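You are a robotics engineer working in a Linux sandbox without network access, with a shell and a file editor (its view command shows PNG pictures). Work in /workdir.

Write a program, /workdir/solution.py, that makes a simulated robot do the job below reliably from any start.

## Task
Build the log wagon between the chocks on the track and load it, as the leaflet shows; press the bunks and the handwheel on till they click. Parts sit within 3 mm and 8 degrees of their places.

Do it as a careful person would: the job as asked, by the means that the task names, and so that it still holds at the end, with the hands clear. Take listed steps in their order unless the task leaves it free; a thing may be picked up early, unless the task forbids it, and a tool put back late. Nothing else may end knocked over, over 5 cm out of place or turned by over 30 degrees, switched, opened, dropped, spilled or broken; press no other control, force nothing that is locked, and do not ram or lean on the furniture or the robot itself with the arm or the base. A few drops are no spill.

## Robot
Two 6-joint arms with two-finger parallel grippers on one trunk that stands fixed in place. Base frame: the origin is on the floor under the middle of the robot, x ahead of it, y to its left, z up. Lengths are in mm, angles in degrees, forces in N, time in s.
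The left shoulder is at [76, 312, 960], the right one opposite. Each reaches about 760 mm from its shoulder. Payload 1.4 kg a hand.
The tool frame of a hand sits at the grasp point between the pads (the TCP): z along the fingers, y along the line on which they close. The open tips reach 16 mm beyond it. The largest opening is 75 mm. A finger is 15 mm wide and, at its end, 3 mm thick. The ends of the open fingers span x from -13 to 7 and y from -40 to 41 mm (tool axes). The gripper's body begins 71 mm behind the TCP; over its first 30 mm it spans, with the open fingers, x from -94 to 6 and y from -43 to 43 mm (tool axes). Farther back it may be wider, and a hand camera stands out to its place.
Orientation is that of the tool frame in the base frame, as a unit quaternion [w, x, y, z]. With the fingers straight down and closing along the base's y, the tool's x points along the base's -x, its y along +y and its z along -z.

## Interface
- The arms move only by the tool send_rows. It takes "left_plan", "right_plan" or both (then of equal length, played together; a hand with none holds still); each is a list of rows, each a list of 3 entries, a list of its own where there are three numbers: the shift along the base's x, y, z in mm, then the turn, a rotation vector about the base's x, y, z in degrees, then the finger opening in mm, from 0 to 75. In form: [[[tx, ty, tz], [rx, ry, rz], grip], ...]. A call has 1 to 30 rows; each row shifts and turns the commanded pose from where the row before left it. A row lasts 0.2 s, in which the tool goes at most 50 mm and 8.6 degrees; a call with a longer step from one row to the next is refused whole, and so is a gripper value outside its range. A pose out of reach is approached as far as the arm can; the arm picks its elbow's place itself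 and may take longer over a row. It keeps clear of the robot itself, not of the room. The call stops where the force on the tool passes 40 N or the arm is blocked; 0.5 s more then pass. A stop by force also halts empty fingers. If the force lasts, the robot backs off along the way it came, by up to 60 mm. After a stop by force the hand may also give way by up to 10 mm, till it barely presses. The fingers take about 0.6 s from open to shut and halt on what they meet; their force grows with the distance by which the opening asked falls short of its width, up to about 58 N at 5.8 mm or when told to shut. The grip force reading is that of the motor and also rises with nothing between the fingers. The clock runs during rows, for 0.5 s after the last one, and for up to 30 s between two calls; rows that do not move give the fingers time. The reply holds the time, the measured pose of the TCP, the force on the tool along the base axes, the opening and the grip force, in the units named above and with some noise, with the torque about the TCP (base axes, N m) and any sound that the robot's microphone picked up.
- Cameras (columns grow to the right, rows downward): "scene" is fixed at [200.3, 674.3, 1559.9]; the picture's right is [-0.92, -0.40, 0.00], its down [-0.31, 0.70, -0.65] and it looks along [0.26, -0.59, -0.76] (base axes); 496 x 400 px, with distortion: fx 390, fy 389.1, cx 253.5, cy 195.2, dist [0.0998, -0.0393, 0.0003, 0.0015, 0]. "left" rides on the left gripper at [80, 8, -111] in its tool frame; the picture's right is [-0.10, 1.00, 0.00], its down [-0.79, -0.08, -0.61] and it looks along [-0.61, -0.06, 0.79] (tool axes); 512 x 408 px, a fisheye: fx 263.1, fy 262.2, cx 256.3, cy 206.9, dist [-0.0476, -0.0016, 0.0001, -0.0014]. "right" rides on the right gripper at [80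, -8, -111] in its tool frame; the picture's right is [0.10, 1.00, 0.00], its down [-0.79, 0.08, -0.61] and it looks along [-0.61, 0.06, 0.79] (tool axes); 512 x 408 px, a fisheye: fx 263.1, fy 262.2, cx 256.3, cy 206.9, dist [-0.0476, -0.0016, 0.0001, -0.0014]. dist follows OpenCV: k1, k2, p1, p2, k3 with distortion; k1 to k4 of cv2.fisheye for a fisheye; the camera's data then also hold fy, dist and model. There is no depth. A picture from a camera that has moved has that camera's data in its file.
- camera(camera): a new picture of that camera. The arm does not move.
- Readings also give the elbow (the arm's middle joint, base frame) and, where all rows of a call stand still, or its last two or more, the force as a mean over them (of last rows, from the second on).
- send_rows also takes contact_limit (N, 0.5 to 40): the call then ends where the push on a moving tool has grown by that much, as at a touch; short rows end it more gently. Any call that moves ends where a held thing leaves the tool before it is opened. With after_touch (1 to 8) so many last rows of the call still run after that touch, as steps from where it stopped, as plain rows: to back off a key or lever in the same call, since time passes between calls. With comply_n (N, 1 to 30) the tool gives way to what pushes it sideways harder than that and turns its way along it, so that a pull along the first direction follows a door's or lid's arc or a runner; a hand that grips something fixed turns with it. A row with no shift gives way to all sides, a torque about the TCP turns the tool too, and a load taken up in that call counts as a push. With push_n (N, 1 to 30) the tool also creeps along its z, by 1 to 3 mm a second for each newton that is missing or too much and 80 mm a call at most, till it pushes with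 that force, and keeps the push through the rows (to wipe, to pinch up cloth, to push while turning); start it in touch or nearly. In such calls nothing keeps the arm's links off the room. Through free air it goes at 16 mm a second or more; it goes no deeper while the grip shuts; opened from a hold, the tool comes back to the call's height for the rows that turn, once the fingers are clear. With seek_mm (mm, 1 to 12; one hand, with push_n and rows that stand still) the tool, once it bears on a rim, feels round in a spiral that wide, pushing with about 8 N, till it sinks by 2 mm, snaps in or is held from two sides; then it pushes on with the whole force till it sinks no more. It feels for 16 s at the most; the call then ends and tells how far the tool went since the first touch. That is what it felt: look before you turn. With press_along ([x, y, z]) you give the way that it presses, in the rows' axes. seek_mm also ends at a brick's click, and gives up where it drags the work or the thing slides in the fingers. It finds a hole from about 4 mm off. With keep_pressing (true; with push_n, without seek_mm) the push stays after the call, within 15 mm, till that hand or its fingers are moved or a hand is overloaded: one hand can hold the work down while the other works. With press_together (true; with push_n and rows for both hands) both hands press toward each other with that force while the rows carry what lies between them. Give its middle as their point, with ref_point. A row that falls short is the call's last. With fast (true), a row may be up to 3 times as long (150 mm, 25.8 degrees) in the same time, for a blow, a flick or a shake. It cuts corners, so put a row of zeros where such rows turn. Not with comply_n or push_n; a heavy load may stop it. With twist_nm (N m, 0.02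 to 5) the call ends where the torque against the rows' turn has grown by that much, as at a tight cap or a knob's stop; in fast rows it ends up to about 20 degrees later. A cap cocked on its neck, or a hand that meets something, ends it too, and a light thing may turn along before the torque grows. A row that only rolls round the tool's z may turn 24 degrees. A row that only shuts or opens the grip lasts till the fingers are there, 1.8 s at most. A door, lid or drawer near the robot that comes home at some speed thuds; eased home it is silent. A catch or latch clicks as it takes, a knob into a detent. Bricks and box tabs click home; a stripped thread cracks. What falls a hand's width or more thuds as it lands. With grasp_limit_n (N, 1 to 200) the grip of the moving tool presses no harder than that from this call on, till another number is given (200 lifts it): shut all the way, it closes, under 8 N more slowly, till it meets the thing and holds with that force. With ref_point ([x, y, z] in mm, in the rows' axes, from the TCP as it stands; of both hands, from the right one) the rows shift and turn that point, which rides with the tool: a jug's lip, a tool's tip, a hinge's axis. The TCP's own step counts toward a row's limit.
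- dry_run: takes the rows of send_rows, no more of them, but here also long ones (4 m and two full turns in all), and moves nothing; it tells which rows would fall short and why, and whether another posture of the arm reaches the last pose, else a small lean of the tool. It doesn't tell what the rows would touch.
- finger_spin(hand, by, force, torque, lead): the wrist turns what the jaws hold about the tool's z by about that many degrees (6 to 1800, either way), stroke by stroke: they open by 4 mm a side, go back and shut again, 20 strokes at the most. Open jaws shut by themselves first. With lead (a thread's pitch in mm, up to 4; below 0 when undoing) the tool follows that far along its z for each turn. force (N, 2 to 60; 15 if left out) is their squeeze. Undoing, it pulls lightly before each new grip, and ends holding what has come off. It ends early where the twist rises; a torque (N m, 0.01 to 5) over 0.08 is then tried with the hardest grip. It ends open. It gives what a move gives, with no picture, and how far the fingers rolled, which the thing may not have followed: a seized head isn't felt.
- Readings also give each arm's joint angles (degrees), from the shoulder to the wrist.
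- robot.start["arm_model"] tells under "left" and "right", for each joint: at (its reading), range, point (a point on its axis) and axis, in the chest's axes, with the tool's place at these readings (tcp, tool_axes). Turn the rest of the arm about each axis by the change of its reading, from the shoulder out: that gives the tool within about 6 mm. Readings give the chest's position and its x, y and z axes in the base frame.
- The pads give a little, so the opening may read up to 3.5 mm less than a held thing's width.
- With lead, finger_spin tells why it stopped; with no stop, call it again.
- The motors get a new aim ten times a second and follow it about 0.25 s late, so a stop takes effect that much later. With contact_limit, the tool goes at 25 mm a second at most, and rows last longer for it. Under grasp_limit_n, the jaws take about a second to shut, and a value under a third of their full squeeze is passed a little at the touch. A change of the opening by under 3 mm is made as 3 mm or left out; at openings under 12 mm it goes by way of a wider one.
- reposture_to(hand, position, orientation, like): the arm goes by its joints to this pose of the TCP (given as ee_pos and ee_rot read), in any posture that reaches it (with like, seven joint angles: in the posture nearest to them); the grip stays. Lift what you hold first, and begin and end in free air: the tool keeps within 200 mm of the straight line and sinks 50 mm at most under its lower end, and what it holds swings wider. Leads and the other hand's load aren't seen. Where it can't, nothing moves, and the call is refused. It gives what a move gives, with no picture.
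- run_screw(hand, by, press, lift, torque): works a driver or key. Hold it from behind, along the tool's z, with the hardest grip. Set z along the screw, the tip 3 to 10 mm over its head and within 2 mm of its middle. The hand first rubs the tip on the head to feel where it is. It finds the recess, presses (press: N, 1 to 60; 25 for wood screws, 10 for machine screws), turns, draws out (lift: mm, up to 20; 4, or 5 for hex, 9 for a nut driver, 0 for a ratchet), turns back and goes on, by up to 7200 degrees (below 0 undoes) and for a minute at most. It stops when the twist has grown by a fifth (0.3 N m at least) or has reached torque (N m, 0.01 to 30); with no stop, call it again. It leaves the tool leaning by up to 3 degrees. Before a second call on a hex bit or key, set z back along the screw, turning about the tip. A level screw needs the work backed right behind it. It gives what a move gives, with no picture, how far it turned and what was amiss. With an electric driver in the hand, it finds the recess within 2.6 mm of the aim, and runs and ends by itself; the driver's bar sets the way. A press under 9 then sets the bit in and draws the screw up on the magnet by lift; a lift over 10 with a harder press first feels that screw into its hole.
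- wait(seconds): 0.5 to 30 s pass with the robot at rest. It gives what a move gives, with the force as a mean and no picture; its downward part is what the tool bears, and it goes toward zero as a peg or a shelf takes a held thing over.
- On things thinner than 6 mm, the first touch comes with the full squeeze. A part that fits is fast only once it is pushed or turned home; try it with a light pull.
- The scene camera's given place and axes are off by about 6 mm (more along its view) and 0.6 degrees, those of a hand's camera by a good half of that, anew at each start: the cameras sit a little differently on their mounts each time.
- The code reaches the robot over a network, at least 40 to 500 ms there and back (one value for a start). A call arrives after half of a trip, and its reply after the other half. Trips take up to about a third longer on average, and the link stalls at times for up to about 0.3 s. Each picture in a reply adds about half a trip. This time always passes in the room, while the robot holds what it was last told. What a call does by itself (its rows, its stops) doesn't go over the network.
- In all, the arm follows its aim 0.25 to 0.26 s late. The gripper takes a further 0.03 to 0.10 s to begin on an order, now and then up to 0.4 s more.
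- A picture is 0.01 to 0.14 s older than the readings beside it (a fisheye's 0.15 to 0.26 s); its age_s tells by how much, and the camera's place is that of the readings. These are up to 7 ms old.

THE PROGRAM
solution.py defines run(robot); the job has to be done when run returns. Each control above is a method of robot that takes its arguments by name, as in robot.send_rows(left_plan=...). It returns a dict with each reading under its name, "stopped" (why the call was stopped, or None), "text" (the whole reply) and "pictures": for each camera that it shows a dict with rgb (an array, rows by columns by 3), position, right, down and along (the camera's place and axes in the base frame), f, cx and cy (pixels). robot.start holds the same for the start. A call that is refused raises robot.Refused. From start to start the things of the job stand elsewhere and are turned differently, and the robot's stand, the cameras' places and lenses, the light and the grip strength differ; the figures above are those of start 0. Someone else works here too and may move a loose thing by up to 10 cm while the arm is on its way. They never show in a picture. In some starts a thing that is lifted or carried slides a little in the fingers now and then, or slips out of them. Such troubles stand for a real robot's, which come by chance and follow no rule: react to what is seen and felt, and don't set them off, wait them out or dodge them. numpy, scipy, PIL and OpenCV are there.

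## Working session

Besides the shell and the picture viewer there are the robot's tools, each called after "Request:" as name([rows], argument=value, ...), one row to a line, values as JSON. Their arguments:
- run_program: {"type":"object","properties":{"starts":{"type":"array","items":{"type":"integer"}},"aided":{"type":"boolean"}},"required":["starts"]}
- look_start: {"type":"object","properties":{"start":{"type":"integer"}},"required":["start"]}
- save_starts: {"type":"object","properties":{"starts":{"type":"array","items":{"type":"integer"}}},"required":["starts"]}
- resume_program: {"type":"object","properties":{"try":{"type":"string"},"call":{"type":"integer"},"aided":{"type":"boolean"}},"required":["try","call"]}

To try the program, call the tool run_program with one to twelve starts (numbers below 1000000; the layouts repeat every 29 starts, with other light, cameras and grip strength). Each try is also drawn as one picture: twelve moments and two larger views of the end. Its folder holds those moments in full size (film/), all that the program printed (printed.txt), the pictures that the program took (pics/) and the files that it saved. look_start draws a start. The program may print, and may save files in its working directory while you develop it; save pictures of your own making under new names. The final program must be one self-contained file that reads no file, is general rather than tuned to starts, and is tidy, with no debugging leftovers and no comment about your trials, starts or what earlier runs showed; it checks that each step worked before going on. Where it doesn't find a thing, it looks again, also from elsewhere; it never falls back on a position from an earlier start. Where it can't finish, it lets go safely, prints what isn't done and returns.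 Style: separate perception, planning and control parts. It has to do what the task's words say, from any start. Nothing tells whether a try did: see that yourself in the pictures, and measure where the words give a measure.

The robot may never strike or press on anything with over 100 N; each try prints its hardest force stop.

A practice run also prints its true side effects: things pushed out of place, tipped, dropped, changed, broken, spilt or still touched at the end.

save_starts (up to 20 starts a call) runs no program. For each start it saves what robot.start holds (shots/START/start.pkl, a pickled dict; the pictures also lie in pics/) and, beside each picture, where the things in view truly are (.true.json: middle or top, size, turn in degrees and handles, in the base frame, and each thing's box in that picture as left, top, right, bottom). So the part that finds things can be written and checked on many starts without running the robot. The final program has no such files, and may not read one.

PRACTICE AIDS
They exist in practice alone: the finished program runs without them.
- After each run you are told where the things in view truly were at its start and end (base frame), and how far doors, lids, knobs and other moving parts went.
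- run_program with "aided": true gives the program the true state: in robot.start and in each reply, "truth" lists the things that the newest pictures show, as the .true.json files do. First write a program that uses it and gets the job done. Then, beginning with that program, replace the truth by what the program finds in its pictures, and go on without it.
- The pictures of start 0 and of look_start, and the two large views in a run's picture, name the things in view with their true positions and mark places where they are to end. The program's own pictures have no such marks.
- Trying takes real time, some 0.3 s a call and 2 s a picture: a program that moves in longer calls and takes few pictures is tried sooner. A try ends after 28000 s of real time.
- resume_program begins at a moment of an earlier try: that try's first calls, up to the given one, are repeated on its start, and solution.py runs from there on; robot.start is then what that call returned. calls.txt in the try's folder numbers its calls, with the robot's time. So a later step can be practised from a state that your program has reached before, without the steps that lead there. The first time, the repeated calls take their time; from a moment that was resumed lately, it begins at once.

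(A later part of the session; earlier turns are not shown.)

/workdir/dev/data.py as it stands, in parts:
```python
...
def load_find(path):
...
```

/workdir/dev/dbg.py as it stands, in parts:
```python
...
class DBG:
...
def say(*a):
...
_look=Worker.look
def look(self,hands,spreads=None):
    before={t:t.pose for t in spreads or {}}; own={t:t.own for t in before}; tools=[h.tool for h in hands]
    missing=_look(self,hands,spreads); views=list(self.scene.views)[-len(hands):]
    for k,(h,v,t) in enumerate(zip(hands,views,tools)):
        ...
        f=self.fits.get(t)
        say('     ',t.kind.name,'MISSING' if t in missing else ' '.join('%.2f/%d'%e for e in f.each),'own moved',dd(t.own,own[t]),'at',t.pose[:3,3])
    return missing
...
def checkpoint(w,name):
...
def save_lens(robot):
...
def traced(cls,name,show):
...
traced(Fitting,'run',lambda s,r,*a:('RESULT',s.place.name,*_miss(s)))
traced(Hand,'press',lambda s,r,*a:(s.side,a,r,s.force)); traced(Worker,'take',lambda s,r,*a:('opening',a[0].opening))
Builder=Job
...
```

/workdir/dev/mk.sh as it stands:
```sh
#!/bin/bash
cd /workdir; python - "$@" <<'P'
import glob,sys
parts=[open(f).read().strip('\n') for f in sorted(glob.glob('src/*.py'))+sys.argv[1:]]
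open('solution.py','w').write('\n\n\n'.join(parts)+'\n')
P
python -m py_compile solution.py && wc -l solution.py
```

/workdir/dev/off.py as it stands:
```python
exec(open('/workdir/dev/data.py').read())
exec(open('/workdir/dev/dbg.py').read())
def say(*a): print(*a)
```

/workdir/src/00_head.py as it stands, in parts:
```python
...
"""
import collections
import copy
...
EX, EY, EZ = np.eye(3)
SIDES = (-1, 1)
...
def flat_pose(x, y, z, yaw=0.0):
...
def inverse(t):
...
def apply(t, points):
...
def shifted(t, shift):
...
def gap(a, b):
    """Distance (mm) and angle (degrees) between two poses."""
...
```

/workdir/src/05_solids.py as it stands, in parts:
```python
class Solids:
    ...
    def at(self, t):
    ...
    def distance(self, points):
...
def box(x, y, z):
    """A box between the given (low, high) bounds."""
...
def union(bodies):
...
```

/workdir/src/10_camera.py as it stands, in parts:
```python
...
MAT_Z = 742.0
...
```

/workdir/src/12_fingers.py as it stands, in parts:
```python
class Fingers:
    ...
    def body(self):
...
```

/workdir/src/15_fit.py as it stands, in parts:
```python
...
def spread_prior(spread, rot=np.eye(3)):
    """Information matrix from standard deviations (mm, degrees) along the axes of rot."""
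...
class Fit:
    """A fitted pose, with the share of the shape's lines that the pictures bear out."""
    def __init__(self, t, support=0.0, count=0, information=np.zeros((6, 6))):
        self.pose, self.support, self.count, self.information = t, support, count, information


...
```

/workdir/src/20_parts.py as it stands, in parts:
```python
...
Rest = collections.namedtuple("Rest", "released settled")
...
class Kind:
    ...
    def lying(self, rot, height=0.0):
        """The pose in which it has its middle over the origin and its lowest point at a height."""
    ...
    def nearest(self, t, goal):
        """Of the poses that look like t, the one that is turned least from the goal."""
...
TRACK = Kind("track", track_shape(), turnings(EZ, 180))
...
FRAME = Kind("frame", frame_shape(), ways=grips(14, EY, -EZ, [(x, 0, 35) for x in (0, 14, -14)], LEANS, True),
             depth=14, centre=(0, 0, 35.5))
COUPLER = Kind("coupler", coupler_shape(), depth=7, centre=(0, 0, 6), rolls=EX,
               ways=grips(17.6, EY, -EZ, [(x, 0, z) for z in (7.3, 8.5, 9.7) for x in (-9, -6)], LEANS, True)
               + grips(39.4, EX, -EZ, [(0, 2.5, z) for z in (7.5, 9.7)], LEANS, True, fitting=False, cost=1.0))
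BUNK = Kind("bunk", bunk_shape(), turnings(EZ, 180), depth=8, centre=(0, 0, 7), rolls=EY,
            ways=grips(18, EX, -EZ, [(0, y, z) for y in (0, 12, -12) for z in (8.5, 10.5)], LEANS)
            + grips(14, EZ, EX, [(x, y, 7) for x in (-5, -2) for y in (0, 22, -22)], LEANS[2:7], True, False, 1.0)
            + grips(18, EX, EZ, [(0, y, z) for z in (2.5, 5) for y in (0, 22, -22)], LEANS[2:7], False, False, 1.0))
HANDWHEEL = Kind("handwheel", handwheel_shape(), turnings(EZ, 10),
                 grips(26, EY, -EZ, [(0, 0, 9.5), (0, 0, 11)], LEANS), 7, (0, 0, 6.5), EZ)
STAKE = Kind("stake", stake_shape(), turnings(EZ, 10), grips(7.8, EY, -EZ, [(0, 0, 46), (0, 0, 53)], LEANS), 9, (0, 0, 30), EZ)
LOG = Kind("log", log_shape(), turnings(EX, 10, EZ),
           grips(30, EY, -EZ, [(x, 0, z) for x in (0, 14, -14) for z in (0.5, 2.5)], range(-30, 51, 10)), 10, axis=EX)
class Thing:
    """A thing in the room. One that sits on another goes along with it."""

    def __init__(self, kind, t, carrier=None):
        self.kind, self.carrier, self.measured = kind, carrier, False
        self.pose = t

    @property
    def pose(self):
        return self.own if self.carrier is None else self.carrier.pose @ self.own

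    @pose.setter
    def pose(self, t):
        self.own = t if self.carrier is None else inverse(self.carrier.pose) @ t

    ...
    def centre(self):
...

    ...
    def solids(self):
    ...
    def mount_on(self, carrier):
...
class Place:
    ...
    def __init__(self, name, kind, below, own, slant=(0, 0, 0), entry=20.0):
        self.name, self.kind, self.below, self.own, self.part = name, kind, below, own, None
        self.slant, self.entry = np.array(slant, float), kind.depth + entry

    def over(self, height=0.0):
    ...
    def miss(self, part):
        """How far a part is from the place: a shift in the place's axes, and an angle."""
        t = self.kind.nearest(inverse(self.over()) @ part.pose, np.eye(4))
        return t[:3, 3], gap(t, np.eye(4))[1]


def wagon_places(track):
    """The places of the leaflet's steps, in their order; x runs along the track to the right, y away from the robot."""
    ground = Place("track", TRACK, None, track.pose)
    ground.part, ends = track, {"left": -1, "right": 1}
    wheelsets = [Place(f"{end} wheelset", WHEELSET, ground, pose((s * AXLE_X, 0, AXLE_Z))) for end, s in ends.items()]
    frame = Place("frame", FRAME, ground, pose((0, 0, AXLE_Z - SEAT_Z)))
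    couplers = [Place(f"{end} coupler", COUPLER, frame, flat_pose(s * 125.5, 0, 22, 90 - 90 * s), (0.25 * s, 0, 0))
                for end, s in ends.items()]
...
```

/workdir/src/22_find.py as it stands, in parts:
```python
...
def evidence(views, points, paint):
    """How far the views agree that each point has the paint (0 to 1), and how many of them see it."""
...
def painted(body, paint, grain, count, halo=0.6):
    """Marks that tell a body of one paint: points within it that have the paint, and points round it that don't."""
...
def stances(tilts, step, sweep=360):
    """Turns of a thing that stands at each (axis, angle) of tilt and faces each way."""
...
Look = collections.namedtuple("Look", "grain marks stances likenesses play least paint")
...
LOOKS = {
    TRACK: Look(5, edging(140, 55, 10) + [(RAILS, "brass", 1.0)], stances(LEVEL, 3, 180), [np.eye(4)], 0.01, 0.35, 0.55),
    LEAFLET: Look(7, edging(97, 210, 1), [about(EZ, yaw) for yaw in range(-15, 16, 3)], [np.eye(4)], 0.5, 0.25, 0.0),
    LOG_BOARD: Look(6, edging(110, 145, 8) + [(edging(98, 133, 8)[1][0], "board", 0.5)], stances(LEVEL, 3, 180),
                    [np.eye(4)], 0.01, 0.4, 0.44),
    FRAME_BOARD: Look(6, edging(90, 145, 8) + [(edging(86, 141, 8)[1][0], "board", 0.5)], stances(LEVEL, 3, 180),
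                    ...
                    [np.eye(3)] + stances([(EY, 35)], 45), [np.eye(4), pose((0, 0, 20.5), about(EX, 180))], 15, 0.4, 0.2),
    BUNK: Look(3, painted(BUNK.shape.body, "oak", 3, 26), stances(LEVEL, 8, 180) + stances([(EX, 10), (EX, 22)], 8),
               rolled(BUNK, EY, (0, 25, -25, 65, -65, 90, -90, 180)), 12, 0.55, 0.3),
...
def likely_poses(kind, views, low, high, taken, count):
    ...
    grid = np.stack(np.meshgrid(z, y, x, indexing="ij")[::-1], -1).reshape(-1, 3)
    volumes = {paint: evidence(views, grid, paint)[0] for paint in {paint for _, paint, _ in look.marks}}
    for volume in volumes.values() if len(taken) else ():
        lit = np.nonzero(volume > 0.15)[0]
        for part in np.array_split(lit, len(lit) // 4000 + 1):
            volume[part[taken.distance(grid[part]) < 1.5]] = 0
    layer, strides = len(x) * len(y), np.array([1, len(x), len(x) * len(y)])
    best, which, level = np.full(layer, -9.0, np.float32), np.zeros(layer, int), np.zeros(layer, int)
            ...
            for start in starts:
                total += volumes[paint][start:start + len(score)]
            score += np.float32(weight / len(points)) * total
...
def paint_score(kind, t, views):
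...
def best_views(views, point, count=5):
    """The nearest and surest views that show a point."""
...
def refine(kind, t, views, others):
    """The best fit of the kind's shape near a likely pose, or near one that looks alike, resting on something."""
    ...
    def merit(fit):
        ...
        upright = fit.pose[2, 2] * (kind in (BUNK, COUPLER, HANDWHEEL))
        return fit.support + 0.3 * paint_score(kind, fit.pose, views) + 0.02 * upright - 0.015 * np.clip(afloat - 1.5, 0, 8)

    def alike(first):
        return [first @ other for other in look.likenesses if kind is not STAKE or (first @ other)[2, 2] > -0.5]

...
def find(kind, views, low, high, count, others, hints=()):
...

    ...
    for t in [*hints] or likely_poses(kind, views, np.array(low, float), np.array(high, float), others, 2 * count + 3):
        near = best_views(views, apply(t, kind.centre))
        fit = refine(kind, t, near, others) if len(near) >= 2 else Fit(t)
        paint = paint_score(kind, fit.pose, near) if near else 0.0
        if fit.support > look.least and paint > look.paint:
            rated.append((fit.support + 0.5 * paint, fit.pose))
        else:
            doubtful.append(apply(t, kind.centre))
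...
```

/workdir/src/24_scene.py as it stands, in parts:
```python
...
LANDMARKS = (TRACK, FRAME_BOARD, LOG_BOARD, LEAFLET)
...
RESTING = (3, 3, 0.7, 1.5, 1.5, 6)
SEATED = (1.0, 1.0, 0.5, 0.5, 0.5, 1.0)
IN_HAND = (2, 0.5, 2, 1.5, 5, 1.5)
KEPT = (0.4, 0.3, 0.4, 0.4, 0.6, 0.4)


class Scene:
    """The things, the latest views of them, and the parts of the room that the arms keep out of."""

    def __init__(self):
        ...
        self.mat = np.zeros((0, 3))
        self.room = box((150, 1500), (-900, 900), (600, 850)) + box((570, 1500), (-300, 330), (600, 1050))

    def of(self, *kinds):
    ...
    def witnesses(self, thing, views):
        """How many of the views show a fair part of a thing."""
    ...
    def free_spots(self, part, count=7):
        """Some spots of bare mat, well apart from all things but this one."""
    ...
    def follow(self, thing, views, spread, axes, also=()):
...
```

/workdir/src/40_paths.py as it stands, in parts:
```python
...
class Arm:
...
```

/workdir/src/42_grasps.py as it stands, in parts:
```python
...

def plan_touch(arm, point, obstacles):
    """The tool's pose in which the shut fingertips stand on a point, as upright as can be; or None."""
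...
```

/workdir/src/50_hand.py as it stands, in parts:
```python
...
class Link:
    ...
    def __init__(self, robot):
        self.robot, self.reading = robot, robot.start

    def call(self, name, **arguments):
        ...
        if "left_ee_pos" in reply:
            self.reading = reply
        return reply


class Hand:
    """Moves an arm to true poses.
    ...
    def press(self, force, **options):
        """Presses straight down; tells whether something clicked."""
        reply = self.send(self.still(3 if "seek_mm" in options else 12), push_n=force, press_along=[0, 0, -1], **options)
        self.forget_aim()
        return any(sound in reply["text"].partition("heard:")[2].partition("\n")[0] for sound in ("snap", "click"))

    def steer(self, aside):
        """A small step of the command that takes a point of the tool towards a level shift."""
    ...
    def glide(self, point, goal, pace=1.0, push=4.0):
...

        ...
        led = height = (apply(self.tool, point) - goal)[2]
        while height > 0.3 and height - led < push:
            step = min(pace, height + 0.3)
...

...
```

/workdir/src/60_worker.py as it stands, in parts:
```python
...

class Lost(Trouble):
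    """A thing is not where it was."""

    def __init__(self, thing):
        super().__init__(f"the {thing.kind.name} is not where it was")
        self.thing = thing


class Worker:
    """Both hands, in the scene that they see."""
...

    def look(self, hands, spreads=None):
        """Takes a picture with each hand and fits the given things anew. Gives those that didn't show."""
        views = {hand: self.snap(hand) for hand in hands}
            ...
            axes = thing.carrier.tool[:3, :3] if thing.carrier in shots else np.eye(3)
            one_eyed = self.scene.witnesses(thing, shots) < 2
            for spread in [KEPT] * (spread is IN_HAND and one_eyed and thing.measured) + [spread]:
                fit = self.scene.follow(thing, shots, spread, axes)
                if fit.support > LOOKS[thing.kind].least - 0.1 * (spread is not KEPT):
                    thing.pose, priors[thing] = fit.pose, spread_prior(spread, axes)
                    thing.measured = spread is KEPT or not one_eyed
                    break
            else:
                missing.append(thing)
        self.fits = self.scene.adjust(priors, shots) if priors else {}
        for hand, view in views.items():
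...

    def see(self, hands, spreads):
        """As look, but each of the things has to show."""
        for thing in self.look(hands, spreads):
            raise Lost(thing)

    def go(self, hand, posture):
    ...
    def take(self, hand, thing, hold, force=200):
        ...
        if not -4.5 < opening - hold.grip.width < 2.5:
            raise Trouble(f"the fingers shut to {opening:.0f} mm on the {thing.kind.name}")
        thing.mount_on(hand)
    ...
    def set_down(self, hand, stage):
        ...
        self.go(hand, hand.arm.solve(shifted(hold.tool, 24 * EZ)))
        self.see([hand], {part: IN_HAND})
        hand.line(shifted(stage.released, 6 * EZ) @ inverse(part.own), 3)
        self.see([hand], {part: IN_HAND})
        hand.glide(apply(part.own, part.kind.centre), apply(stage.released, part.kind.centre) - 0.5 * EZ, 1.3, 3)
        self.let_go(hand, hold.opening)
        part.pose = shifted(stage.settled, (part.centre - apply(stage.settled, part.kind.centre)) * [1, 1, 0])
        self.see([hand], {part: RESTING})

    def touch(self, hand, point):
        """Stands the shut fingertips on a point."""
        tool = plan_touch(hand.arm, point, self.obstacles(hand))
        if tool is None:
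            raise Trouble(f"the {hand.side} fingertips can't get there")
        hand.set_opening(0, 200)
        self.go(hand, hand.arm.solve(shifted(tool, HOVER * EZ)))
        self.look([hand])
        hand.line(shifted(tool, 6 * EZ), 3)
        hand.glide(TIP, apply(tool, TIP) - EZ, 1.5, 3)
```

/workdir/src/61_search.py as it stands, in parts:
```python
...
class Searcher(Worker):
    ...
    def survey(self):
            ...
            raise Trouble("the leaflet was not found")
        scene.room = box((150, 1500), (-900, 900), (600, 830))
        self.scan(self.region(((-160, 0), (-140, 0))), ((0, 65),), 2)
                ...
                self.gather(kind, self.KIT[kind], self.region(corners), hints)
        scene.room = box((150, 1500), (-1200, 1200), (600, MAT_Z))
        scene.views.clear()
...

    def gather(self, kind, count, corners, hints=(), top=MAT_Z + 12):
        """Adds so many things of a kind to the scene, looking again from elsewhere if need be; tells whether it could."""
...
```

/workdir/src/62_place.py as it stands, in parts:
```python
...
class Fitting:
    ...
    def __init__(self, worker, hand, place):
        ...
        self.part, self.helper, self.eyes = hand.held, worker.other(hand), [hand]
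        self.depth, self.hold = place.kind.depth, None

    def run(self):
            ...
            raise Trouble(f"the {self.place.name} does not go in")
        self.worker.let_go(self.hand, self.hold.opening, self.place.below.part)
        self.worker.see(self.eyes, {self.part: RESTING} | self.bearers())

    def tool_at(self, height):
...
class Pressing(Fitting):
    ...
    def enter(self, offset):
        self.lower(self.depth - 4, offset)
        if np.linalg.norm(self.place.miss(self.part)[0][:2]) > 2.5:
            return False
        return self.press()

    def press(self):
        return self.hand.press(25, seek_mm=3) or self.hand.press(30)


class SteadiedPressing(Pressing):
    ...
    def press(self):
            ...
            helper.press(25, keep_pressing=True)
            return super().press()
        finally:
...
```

View /workdir/start0/pics/000_scene.png

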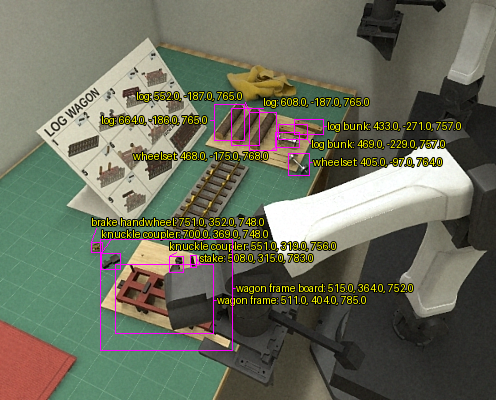

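```bash
cd /workdir; cp -r src dev/src_bak2; python - <<'P'
import re
def sub(path,a,b,n=1):
    s=open(path).read(); assert s.count(a)>=1,(path,a); open(path,'w').write(s.replace(a,b) if n==0 else s.replace(a,b,n))
f='src/22_find.py'
sub(f,'''    volumes = {paint: evidence(views, grid, paint)[0] for paint in {paint for _, paint, _ in look.marks}}
    for volume in volumes.values() if len(taken) else ():
        lit = np.nonzero(volume > 0.15)[0]
        for part in np.array_split(lit, len(lit) // 4000 + 1):
            volume[part[taken.distance(grid[part]) < 1.5]] = 0
''','''    volumes = {(paint, False): evidence(views, grid, paint)[0] for paint in {paint for _, paint, _ in look.marks}}
    for paint, _ in list(volumes):
        volume = volumes[paint, True] = volumes[paint, False].copy()
        lit = np.nonzero(volume > 0.15)[0]
        for part in np.array_split(lit, len(lit) // 2000 + 1) if len(lit) else ():
            volume[part[taken.distance(grid[part]) < 1.5]] = 0
''')
sub(f,"total += volumes[paint][start:start + len(score)]","total += volumes[paint, weight > 0][start:start + len(score)]")
sub(f,'''    BUNK: Look(3, painted(BUNK.shape.body, "oak", 3, 26), stances(''','''    BUNK: Look(3, painted(BUNK.shape.body, "oak", 3, 26) + [(np.array([(0, 35 * s, 14) for s in SIDES]), "dark", 0.2)],
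               stances(''')
sub(f,'''    return fit


def find(''','''    fit.merit = merit(fit)
    return fit


def find(''')
sub(f,'''        near = best_views(views, apply(t, kind.centre))
        fit = refine(kind, t, near, others) if len(near) >= 2 else Fit(t)
        paint = paint_score(kind, fit.pose, near) if near else 0.0
        if fit.support > look.least and paint > look.paint:
            rated.append((fit.support + 0.5 * paint, fit.pose))
''','''        if any(gap(kind.nearest(t, other), other)[0] < 0.6 * kind.radius and merit > look.least + 0.3
               and (kind.shape.body.at(other).distance(apply(t, look.marks[0][0])) < 2).mean() > 0.3 for merit, other in rated):
            continue
        near = best_views(views, apply(t, kind.centre))
        fit = refine(kind, t, near, others) if len(near) >= 2 else Fit(t)
        if fit.support > look.least and paint_score(kind, fit.pose, near) > look.paint:
            rated.append((fit.merit, fit.pose))
''')
sub('src/15_fit.py',"self.pose, self.support, self.count, self.information = t, support, count, information","self.pose, self.support, self.count, self.information, self.merit = t, support, count, information, support")
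P
cat > /tmp/t5.py <<'P'
exec(open('/workdir/dev/off.py').read())
import glob,sys
DBG.keepfind=False
for p in sorted(glob.glob(sys.argv[1]+'/f/*.pkl')):
    if len(sys.argv)>2 and not any(k in p for k in sys.argv[2:]): continue
    d,kind,V,others=load_find(p); t0=time.process_time(); print('##',p)
    r=find(kind,V,d['low'],d['high'],d['count'],others,d['hints']); print('   %.1fs'%(time.process_time()-t0))
P
cat dev/load.py; dev/mk.sh; python /tmp/t5.py runs/033_start13 wheelset bunk frame.pkl log.pkl 2>&1 | cut -c1-200
```

```text
import glob,pickle,json,time,sys,os
for _f in sorted(glob.glob('/workdir/src/*.py')): exec(compile(open(_f).read(),_f,'exec'))
np.set_printoptions(precision=2, suppress=True, linewidth=200)
2341 solution.py
## runs/033_start13/f/038_frame.pkl
     refine frame [499.51 412.16 785.21] s0.78 p1.00 up 1.00 5 2.7s
FIND frame 1 9 views -> [array([499.51, 412.16, 785.21])] 2
   5.8s
## runs/033_start13/f/055_bunk.pkl
     refine bunk [ 370.81 -299.05  756.14] s0.73 p0.69 up 0.99 3 0.6s
     refine bunk [ 410.99 -225.22  756.92] s0.66 p0.59 up 1.00 3 0.7s
FIND bunk 2 8 views -> [array([ 370.81, -299.05,  756.14]), array([ 410.99, -225.22,  756.92])] 1
   5.2s
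## runs/033_start13/f/055_log.pkl
     refine log [ 495.34 -185.75  764.7 ] s0.60 p0.56 up 0.99 5 0.4s
     refine log [ 551.15 -186.    765.26] s0.64 p0.56 up 0.99 5 0.4s
     refine log [ 606.96 -186.58  765.09] s0.61 p0.56 up 0.99 5 0.4s
     refine log [ 602.95 -193.63  771.  ] s0.38 p0.52 up 0.99 5 1.1s
FIND log 3 8 views -> [array([ 551.15, -186.  ,  765.26]), array([ 606.96, -186.58,  765.09]), array([ 495.34, -185.75,  764.7 ])] 1
   4.1s
## runs/033_start13/f/055_wheelset.pkl
     refine wheelset [ 411.75 -171.28  768.41] s0.48 p0.94 up 0.97 4 0.8s
     refine wheelset [511.78 -16.84 760.19] s0.33 p0.53 up 0.98 4 1.9s
     refine wheelset [550.94 -12.48 757.49] s0.26 p0.64 up 0.96 5 1.6s
     refine wheelset [391.65 -69.31 764.15] s0.56 p0.64 up 0.98 5 0.8s
     refine wheelset [515.06 -36.67 756.87] s0.23 p0.57 up 1.00 5 0.8s
     refine wheelset [492.55 -29.56 791.49] s0.24 p0.50 up 0.27 3 2.2s
FIND wheelset 2 8 views -> [array([ 411.75, -171.28,  768.41]), array([391.65, -69.31, 764.15])] 5
   18.7s
## runs/033_start13/f/063_wheelset.pkl
     refine wheelset [514.04 -16.89 760.6 ] s0.21 p0.48 up 1.00 5 1.6s
     refine wheelset [551.14 -15.55 757.84] s0.21 p0.60 up 0.90 5 2.5s
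     refine wheelset [702.18 -44.37 776.7 ] s0.31 p0.28 up 0.47 5 1.2s
FIND wheelset 1 12 views -> [] 5
   19.0s
## runs/033_start13/f/079_wheelset.pkl
     refine wheelset [704.14 -77.12 772.1 ] s0.51 p0.30 up 0.57 5 1.7s
     refine wheelset [673.57 -96.59 793.68] s0.20 p0.42 up 0.36 5 0.8s
     refine wheelset [677.27 -57.52 793.41] s0.22 p0.50 up 0.52 5 1.4s
FIND wheelset 1 16 views -> [] 5
   15.4s
```

```bash
cd /workdir; cat > dev/sub.py <<'P'
def sub(path,a,b):
    path='/workdir/src/'+path if '/' not in path else path
    s=open(path).read(); assert s.count(a)==1,(path,s.count(a),a); open(path,'w').write(s.replace(a,b))
P
grep -h "held\|left the\|slip" runs/0[23]*/log.txt | cut -c1-220 | sort | uniq | head; grep -h "heard" runs/03*/log.txt | cut -c1-260 | head -8; sed -n 1,12p runs/032_start4/calls.txt | cut -c1-200
```

```text
    w.park(w.other(hand)); w.take(hand,th,tr.take); say('held',hand.opening)
[249 2s] held 6.6
[249 3s] held 17.2
[250 1s] held 17.2
[250 4s] held 17.4
[284 6s]    >> send_rows {'push_n': 25, 'seek_mm': 3, 'press_along': [0, 0, -1]} stopped in row 3 (right hand): it sank and bears again, or is held from two sides; the commanded pose is now the measured one right joints 
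[305 6s] held 24.2
[321 12s] held 17.2
[360 10s] held 17.2
[443 11s]    >> send_rows {'push_n': 25, 'press_along': [0, 0, -1], 'seek_mm': 3} stopped in row 3 (left hand): it sank and bears again, or is held from two sides; the commanded pose is now the measured one left joints a
[443 11s]    >> send_rows {'push_n': 25, 'press_along': [0, 0, -1], 'seek_mm': 3} stopped in row 3 (left hand): it sank and bears again, or is held from two sides; the commanded pose is now the measured one left joints allow a turn about the tool's z of: [40.0
[530 22s]    >> send_rows {'push_n': 25, 'press_along': [0, 0, -1], 'seek_mm': 3} stopped in row 3 (right hand): it sank and bears again, or is held from two sides; the commanded pose is now the measured one right joints allow a turn about the tool's z of: [70
[631 37s]    >> send_rows {'push_n': 25, 'press_along': [0, 0, -1], 'seek_mm': 3} stopped in row 3 (right hand): it sank and bears again, or is held from two sides; the commanded pose is now the measured one right joints allow a turn about the tool's z of: [10
1 1.7 s send_rows
2 1.9 s camera
3 4.1 s send_rows
4 4.3 s camera
5 7.2 s send_rows
6 7.5 s camera
7 10.2 s send_rows
8 12.7 s send_rows
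9 12.9 s camera
10 15.1 s send_rows
11 15.3 s camera
12 18.4 s send_rows
```

```bash
cd /workdir; python - <<'P'
exec(open('dev/sub.py').read())
# parts
sub('20_parts.py','self.kind, self.carrier, self.measured = kind, carrier, False','self.kind, self.carrier, self.measured, self.doubted = kind, carrier, False, False')
sub('20_parts.py','''        return t[:3, 3], gap(t, np.eye(4))[1]
''','''        return t[:3, 3], gap(t, np.eye(4))[1]

    def holds(self, part):
        shift, angle = self.miss(part)
        return np.linalg.norm(shift) < 2.6 and angle < 6.5

    @property
    def done(self):
        return self.part is not None and (self.clicked or self.holds(self.part))
''')
sub('20_parts.py','self.slant, self.entry = np.array(slant, float), kind.depth + entry','self.slant, self.entry, self.clicked = np.array(slant, float), kind.depth + entry, False')
# scene
sub('24_scene.py','KEPT = (0.4, 0.3, 0.4, 0.4, 0.6, 0.4)','KEPT = (0.4, 0.3, 0.4, 0.4, 0.6, 0.4)\nSLID = (5, 0.5, 5, 2, 14, 2)\nLET_GO = (2.5, 2.5, 2, 4, 4, 5)')
# grasps
sub('42_grasps.py','''def plan_touch(''','''def plan_putting_away(arm, part, width, scene):
    """A stage on which an arm can let go of the part that it holds: upright, or else just as it is held."""
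    spots, others = scene.free_spots(part), scene.solids(part)
    options = sorted(stages(part.kind, spots, others), key=lambda stage: -stage.released[2, 2])
    options += [Rest(*[flat_pose(*spot, MAT_Z) @ part.kind.lying(part.pose[:3, :3], 5)] * 2) for spot in spots]
    holds = ((plan_release(arm, part, width, stage.released, scene.room + others), stage) for stage in options)
    best = min(itertools.islice((pair for pair in holds if pair[0]), 6), key=lambda pair: pair[0].cost, default=None)
    return best and best[1]


def plan_touch(''')
# hand
sub('50_hand.py','self.robot, self.reading = robot, robot.start','self.robot, self.reading, self.clicks = robot, robot.start, 0')
sub('50_hand.py','''            self.reading = reply
''','''            self.reading = reply
        heard = reply["text"].partition("heard:")[2].partition("\\n")[0]
        self.clicks += "snap" in heard or "click" in heard
''')
sub('50_hand.py','''        """Presses straight down; tells whether something clicked."""
        reply = self.send(self.still(3 if "seek_mm" in options else 12), push_n=force, press_along=[0, 0, -1], **options)
        self.forget_aim()
        return any(sound in reply["text"].partition("heard:")[2].partition("\\n")[0] for sound in ("snap", "click"))
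''','''        """Presses straight down."""
        self.send(self.still(3 if "seek_mm" in options else 12), push_n=force, press_along=[0, 0, -1], **options)
        self.forget_aim()
''')
sub('50_hand.py','while height > 0.3 and height - led < push:','while height > 0.3 and height - led < push + 5 * (self.force[2] < 1.5):')
sub('50_hand.py','''    @property
    def force(self):''','''    @property
    def grips(self):
        """Whether the fingers are shut on something."""
        return self.asked_opening == 0 and self.opening > 1.5

    @property
    def force(self):''')
# worker
sub('60_worker.py','''class Lost(Trouble):
    """A thing is not where it was."""

    def __init__(self, thing):
        super().__init__(f"the {thing.kind.name} is not where it was")
        self.thing = thing


''','')
sub('60_worker.py','''    def look(self, hands, spreads=None):
        """Takes a picture with each hand and fits the given things anew. Gives those that didn't show."""''','''    def look(self, hands, spreads=None, expected=()):
        """Takes a picture with each hand and fits the given things anew. Gives those that should show but don't."""''')
sub('60_worker.py','''            one_eyed = self.scene.witnesses(thing, shots) < 2
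            for spread in [KEPT] * (spread is IN_HAND and one_eyed and thing.measured) + [spread]:
                fit = self.scene.follow(thing, shots, spread, axes)
                if fit.support > LOOKS[thing.kind].least - 0.1 * (spread is not KEPT):
                    thing.pose, priors[thing] = fit.pose, spread_prior(spread, axes)
                    thing.measured = spread is KEPT or not one_eyed
                    break
            else:
                missing.append(thing)
''','''            eyes = self.scene.witnesses(thing, shots)
            for spread in [KEPT] * (eyes < 2 and thing.measured) + [IN_HAND, SLID] if spread is IN_HAND else [spread]:
                fit = self.scene.follow(thing, shots, spread, axes, expected if spread is LET_GO else ())
                if fit.support > LOOKS[thing.kind].least - 0.1 * (spread is not KEPT):
                    thing.pose, priors[thing] = fit.pose, spread_prior(spread, axes)
                    thing.measured = spread is KEPT or eyes > 1
                    break
            else:
                missing += [thing] * (eyes > 0)
''')
sub('60_worker.py','''    def see(self, hands, spreads):
        """As look, but each of the things has to show."""
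        for thing in self.look(hands, spreads):
            raise Lost(thing)
''','''    def see(self, hands, spreads, expected=()):
        """As look, but each of the things has to show."""
        missing = self.look(hands, spreads, expected)
        for thing in missing:
            thing.doubted = True
        if missing:
            raise Trouble(f"the {missing[0].kind.name} is not where it was")
''')
sub('60_worker.py','''            raise Trouble(f"the fingers shut to''','''            thing.doubted = True
            raise Trouble(f"the fingers shut to''')
sub('60_worker.py','''        self.see([hand], {part: IN_HAND})
        hand.line(shifted(stage.released, 6 * EZ) @ inverse(part.own), 3)
        self.see([hand], {part: IN_HAND})
''','''        self.look([hand], {part: IN_HAND})
        hand.line(shifted(stage.released, 6 * EZ) @ inverse(part.own), 3)
        self.look([hand], {part: IN_HAND})
''')
sub('60_worker.py','''        part.pose = shifted(stage.settled, (part.centre - apply(stage.settled, part.kind.centre)) * [1, 1, 0])
        self.see([hand], {part: RESTING})
''','''        part.pose = shifted(stage.settled, (part.centre - apply(stage.settled, part.kind.centre)) * [1, 1, 0])
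        part.doubted = bool(self.look([hand], {part: RESTING}))

    def withdraw(self, hand):
        """Takes a hand up from what it was at when its work broke off."""
        part = hand.held
        if part and not hand.grips:
            hand.held, part.doubted = None, True
            part.mount_on(None)
            part.pose = flat_pose(*part.centre[:2], MAT_Z) @ part.kind.lying(part.pose[:3, :3])
        elif hand.grips and not part:
            hand.set_opening(hand.opening + 10)
        if hand.arm.clearance(hand.posture[None], hand.opening, self.obstacles(hand), hand.load)[0] < 10:
            hand.line(shifted(hand.tool, HOVER * (EZ if hand.held else way_out(hand.tool))), 6, learn=False)

    def put_away(self, hand):
        stage = plan_putting_away(hand.arm, hand.held, hand.opening + 1.5, self.scene)
        if stage is None:
            raise Trouble(f"there is no room to set the {hand.held.kind.name} down")
        self.park(self.other(hand))
        self.set_down(hand, stage)
''')
# place
sub('62_place.py','self.depth, self.hold = place.kind.depth, None','self.depth, self.hold, self.clicks = place.kind.depth, None, worker.link.clicks')
sub('62_place.py','''        self.worker.let_go(self.hand, self.hold.opening, self.place.below.part)
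        self.worker.see(self.eyes, {self.part: RESTING} | self.bearers())
''','''        self.place.part = self.part
        self.worker.let_go(self.hand, self.hold.opening, self.place.below.part)
        self.worker.see(self.eyes, {self.part: LET_GO} | self.bearers(), [self.place.over()])
''')
sub('62_place.py','''        if np.linalg.norm(self.place.miss(self.part)[0][:2]) > 2.5:
            return False
        return self.press()

    def press(self):
        return self.hand.press(25, seek_mm=3) or self.hand.press(30)
''','''        if not self.clicked and np.linalg.norm(self.place.miss(self.part)[0][:2]) < 2.5:
            self.press()
            if not self.clicked:
                self.see()
        self.place.clicked = self.clicked or np.abs(self.place.miss(self.part)[0]).max() < 0.8
        return self.place.clicked

    @property
    def clicked(self):
        return self.worker.link.clicks > self.clicks

    def press(self):
        self.hand.press(25, seek_mm=3)
        for force in (30, 30):
            if not self.clicked:
                self.hand.press(force)
''')
sub('62_place.py','return super().press()','super().press()')
# search
s=open('src/61_search.py').read()
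i=s.index('    def gather(')
s=s[:i]+'''    def seek(self, kind, count, corners, hints=(), top=MAT_Z + 12, but=()):
        """The poses of up to so many things of a kind; it looks again from elsewhere if need be."""
        found = []
        for ways in (((-30, 75), (60, 45)), ((20, 50), (-70, 45)), None):
            others = self.scene.solids(*but) + union(kind.shape.body.at(t) for t in found)
            more, doubtful = find(kind, list(self.scene.views), (*corners[0], MAT_Z),
                                  (*corners[1], MAT_Z if kind in LANDMARKS else top), count - len(found), others, hints)
            found, hints = found + more, ()
            if len(found) == count or ways is None:
                return found
            for spot in doubtful[:2]:
                self.scan(np.array([spot[:2]] * 2), ways, 1, 280 if kind in LANDMARKS else 170)
            if not doubtful or ways[0][0] > 0:
                self.scan(corners, ways[:1])

    def gather(self, kind, count, corners, hints=()):
        """Adds things of a kind to the scene; tells whether there were so many."""
        found = self.seek(kind, count, corners, hints)
        self.scene.things += [Thing(kind, t) for t in found]
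        return len(found) == count

    def search(self, kind, lost=None):
        """The pose of a missing thing: round where it was last, or else anywhere on the table; or None."""
        scene, table = self.scene, self.region(self.TABLE)
        wagon = self.region(((-60, -150), (60, 150)))
        regions = [lost.centre[:2] + np.array([[-reach], [reach]]) for reach in (125, 230) if lost]
        regions += [self.region(corners) for corners in (self.LEFT, self.RIGHT, ((-240, -140), (150, 160)))]
        scene.room = table_top(60)
        try:
            for k, corners in enumerate(np.clip(regions, *table)):
                scene.views.clear()
                near = bool(lost) and k == 0
                self.scan(corners, ((0, 70), (-55, 50), (55, 50)) if near else ((-35, 62), (35, 62)), 1 + near)
                top = MAT_Z + (105 if ((corners[0] < wagon[1]) & (corners[1] > wagon[0])).all() else 30)
                for t in self.seek(kind, 1, corners, top=top, but=[lost] * bool(lost)):
                    return t
        finally:
            scene.room = table_top(0)
        return None
'''
s=s.replace("scene.room = box((150, 1500), (-900, 900), (600, 830))","scene.room = table_top(88)").replace("scene.room = box((150, 1500), (-1200, 1200), (600, MAT_Z))","scene.room = table_top(0)")
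open('src/61_search.py','w').write(s)
sub('24_scene.py','''class Scene:''','''def table_top(height):
    """The table, with so much room above it that the arms keep out of."""
    return box((150, 1500), (-1200, 1200), (600, MAT_Z + height))


class Scene:''')
sub('24_scene.py','box((150, 1500), (-900, 900), (600, 850)) + box','table_top(108) + box')
P
cat > src/70_job.py <<'P'
# ======================================================================================================
# Control: the job
# ======================================================================================================

FITTINGS = {BUNK: Pressing, HANDWHEEL: SteadiedPressing}


class Job(Searcher):
    """Fills the wagon's places one after the other, and makes good what goes wrong on the way."""

    def __init__(self, robot):
        super().__init__(robot)
        self.places, self.tried, self.refit = [], [], False

    def build(self):
        self.survey()
        self.places = wagon_places(self.scene.of(TRACK)[0])
        self.fill()

    def fill(self):
        efforts = collections.Counter()
        while max(efforts.values(), default=0) < 12:
            place = self.next_place()
            efforts[place] += 1
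            try:
                if any(thing.doubted and not self.holder(thing) for thing in self.scene.things):
                    self.clear_doubts()
                elif place:
                    self.work_on(place)
                elif self.review():
                    return
            except Trouble as trouble:
                print(f"{place.name if place else 'last look'}: {trouble}")
                self.break_off()

    def break_off(self):
        for hand in self.hands:
            with contextlib.suppress(Trouble):
                self.withdraw(hand)

    def finish(self):
        """Leaves the hands empty and clear of the wagon."""
        self.break_off()
        for hand in self.hands:
            with contextlib.suppress(Trouble):
                if hand.held:
                    self.put_away(hand)
                self.park(hand)

    def holder(self, thing):
        return next((hand for hand in self.hands if hand.held is thing), None)

    def loose(self, kind):
        return [thing for thing in self.scene.of(kind) if not any(place.part is thing and place.done for place in self.places)]

    def next_place(self):
        """The first place that lacks its part. A part that has come to lie in an empty place counts as put in."""
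        for place in self.places:
            for part in self.loose(place.kind) if place.below.part and not place.done and place.kind not in FITTINGS else ():
                if place.holds(part) and not self.holder(part):
                    place.part = part
                    part.mount_on(place.below.part)
        return next((place for place in self.places if not place.done), None)

    def clear_doubts(self):
        """Finds the things again that were not where they had been."""
        for thing in self.scene.things:
            if thing.doubted and not self.holder(thing):
                found = self.search(thing.kind, thing)
                thing.doubted = False
                if found is not None and not any(place.part is thing and place.clicked for place in self.places):
                    thing.pose = thing.kind.nearest(found, thing.pose)

    def plan(self, place):
        """The part to move next for a place, and how."""
        arms = [hand.arm for hand in self.hands]
        fitters = [self.right.arm] if place.kind is HANDWHEEL else arms
        routes = [Route(arms, fitters, part, place.over(), self.scene, self.tried) for part in self.loose(place.kind)]
        best, limit = None, np.inf
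        for route in routes:
            transfer = route.direct(limit)
            if transfer:
                best, limit = (route.part, transfer), transfer.cost
        limit -= DETOUR
        for route in routes:
            transfer = route.staged(limit)
            if transfer:
                best, limit = (route.part, transfer), transfer.cost - 2
        for route in routes if best is None else ():
            transfer = route.nearer()
            if transfer:
                return route.part, transfer
        return best

    def work_on(self, place):
        """Takes one step towards filling a place."""
        hand = next((hand for hand in self.hands if hand.held), None)
        if hand and self.refit and hand.held.kind is place.kind:
            self.refit = False
            return self.fit(hand, place)
        if hand:
            return self.put_away(hand)
        if not self.loose(place.kind):
            found = self.search(place.kind)
            if found is None:
                raise Trouble(f"no {place.kind.name} was found")
            return self.scene.things.append(Thing(place.kind, found))
        plan = self.plan(place)
        if plan is None:
            raise Trouble(f"there is no way to take a {place.kind.name}")
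        self.carry_out(place, *plan)

    def carry_out(self, place, part, transfer):
        hand = self.left if transfer.arm is self.left.arm else self.right
        self.park(self.other(hand))
        self.tried.append(transfer.take.tool)
        self.take(hand, part, transfer.take)
        self.tried[-1] = transfer.put.tool
        if transfer.stage:
            self.set_down(hand, transfer.stage)
        else:
            self.refit = True
            self.fit(hand, place)
        if transfer.stage or place.done:
            self.refit = False
            self.tried.pop()

    def fit(self, hand, place):
        FITTINGS.get(place.kind, Fitting)(self, hand, place).run()

    def review(self):
        """Looks over both ends of the wagon; tells whether all is still in its place."""
        frame = self.scene.of(FRAME)[0]
        for side in SIDES:
            point = apply(frame.pose, (75 * side, 0, 65))
            for hand in self.hands:
                self.park(hand)
            eyes = [hand for hand in self.hands if self.face(hand, point, 200, 42, range(-40, 41, 20))]
            parts = [part for part in self.scene.of(COUPLER, HANDWHEEL, STAKE, LOG) if np.linalg.norm(part.centre - point) < 90]
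            if eyes:
                self.see(eyes, dict.fromkeys([frame, *parts], SEATED))
        return self.next_place() is None


def run(robot):
    job = Job(robot)
    try:
        job.build()
    except Trouble as trouble:
        print(trouble)
    finally:
        job.finish()
    undone = [place.name for place in job.places if not place.done]
    if job.places and not undone:
        print("The wagon is built and loaded.")
    else:
        print("Not done:", ", ".join(undone) or "the whole wagon")
P
sed -i 's/^import collections$/import collections\nimport contextlib/' src/00_head.py
python - <<'P'
exec(open('/workdir/dev/sub.py').read())
f='/workdir/dev/dbg.py'
sub(f,'def look(self,hands,spreads=None):','def look(self,hands,spreads=None,expected=()):')
sub(f,'missing=_look(self,hands,spreads);','missing=_look(self,hands,spreads,expected);')
sub(f,"'MISSING' if t in missing else","'MISSING' if t in missing else 'HIDDEN' if f is None else")
sub(f,"(s.side,a,r,s.force)","(s.side,a,s.link.clicks,s.force)")
open(f,'a').write('''
import builtins
def print(*a,**k):
    if 'file' in k: return builtins.print(*a,**k)
    say('PRINT',*a); builtins.print('[%d]'%DBG.n,*a)
_work_on=Job.work_on
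def work_on(self,place):
    checkpoint(self,'%04d'%DBG.n); return _work_on(self,place)
Job.work_on=work_on
_glide=Hand.glide
def glide(self,point,goal,*a):
    n=DBG.n; r=_glide(self,point,goal,*a); say('     glide',self.side,'left %.1f'%r,'off',(apply(self.tool,point)-goal)[:2],'F',self.force,DBG.n-n,'calls'); return r
Hand.glide=glide
for _n in ('search','put_away','withdraw','review','set_down'): traced(Job,_n,lambda s,r,*a:(r if not isinstance(r,np.ndarray) else r[:3,3],))
_run=run
def run(robot):
    DBG.robot=robot; save_lens(robot)
    try: _run(robot)
    except Exception: say(traceback.format_exc()); print('CRASH',traceback.format_exc()[-400:])
    print('calls',DBG.n,'cpu %.0f'%(time.process_time()-DBG.t0))
''')
P
dev/mk.sh dev/dbg.py; python -c "
exec(open('/workdir/dev/off.py').read())"; du -sh runs/032_start4 runs/032_start4/*; df -h /workdir | tail -1; free -m
```

```text
2646 solution.py
282M	runs/032_start4
/dev/vda        252G  2.8G   79G   4% /
               total        used        free      shared  buff/cache   available
Mem:            3984         359        3512          13         336        3624
Swap:              0           0           0
```

```bash
cd /workdir; python -m pyflakes solution.py 2>&1 | head -20; rm -rf runs/0[0-2]*/w
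```

```text
python3.13: No module named pyflakes
```

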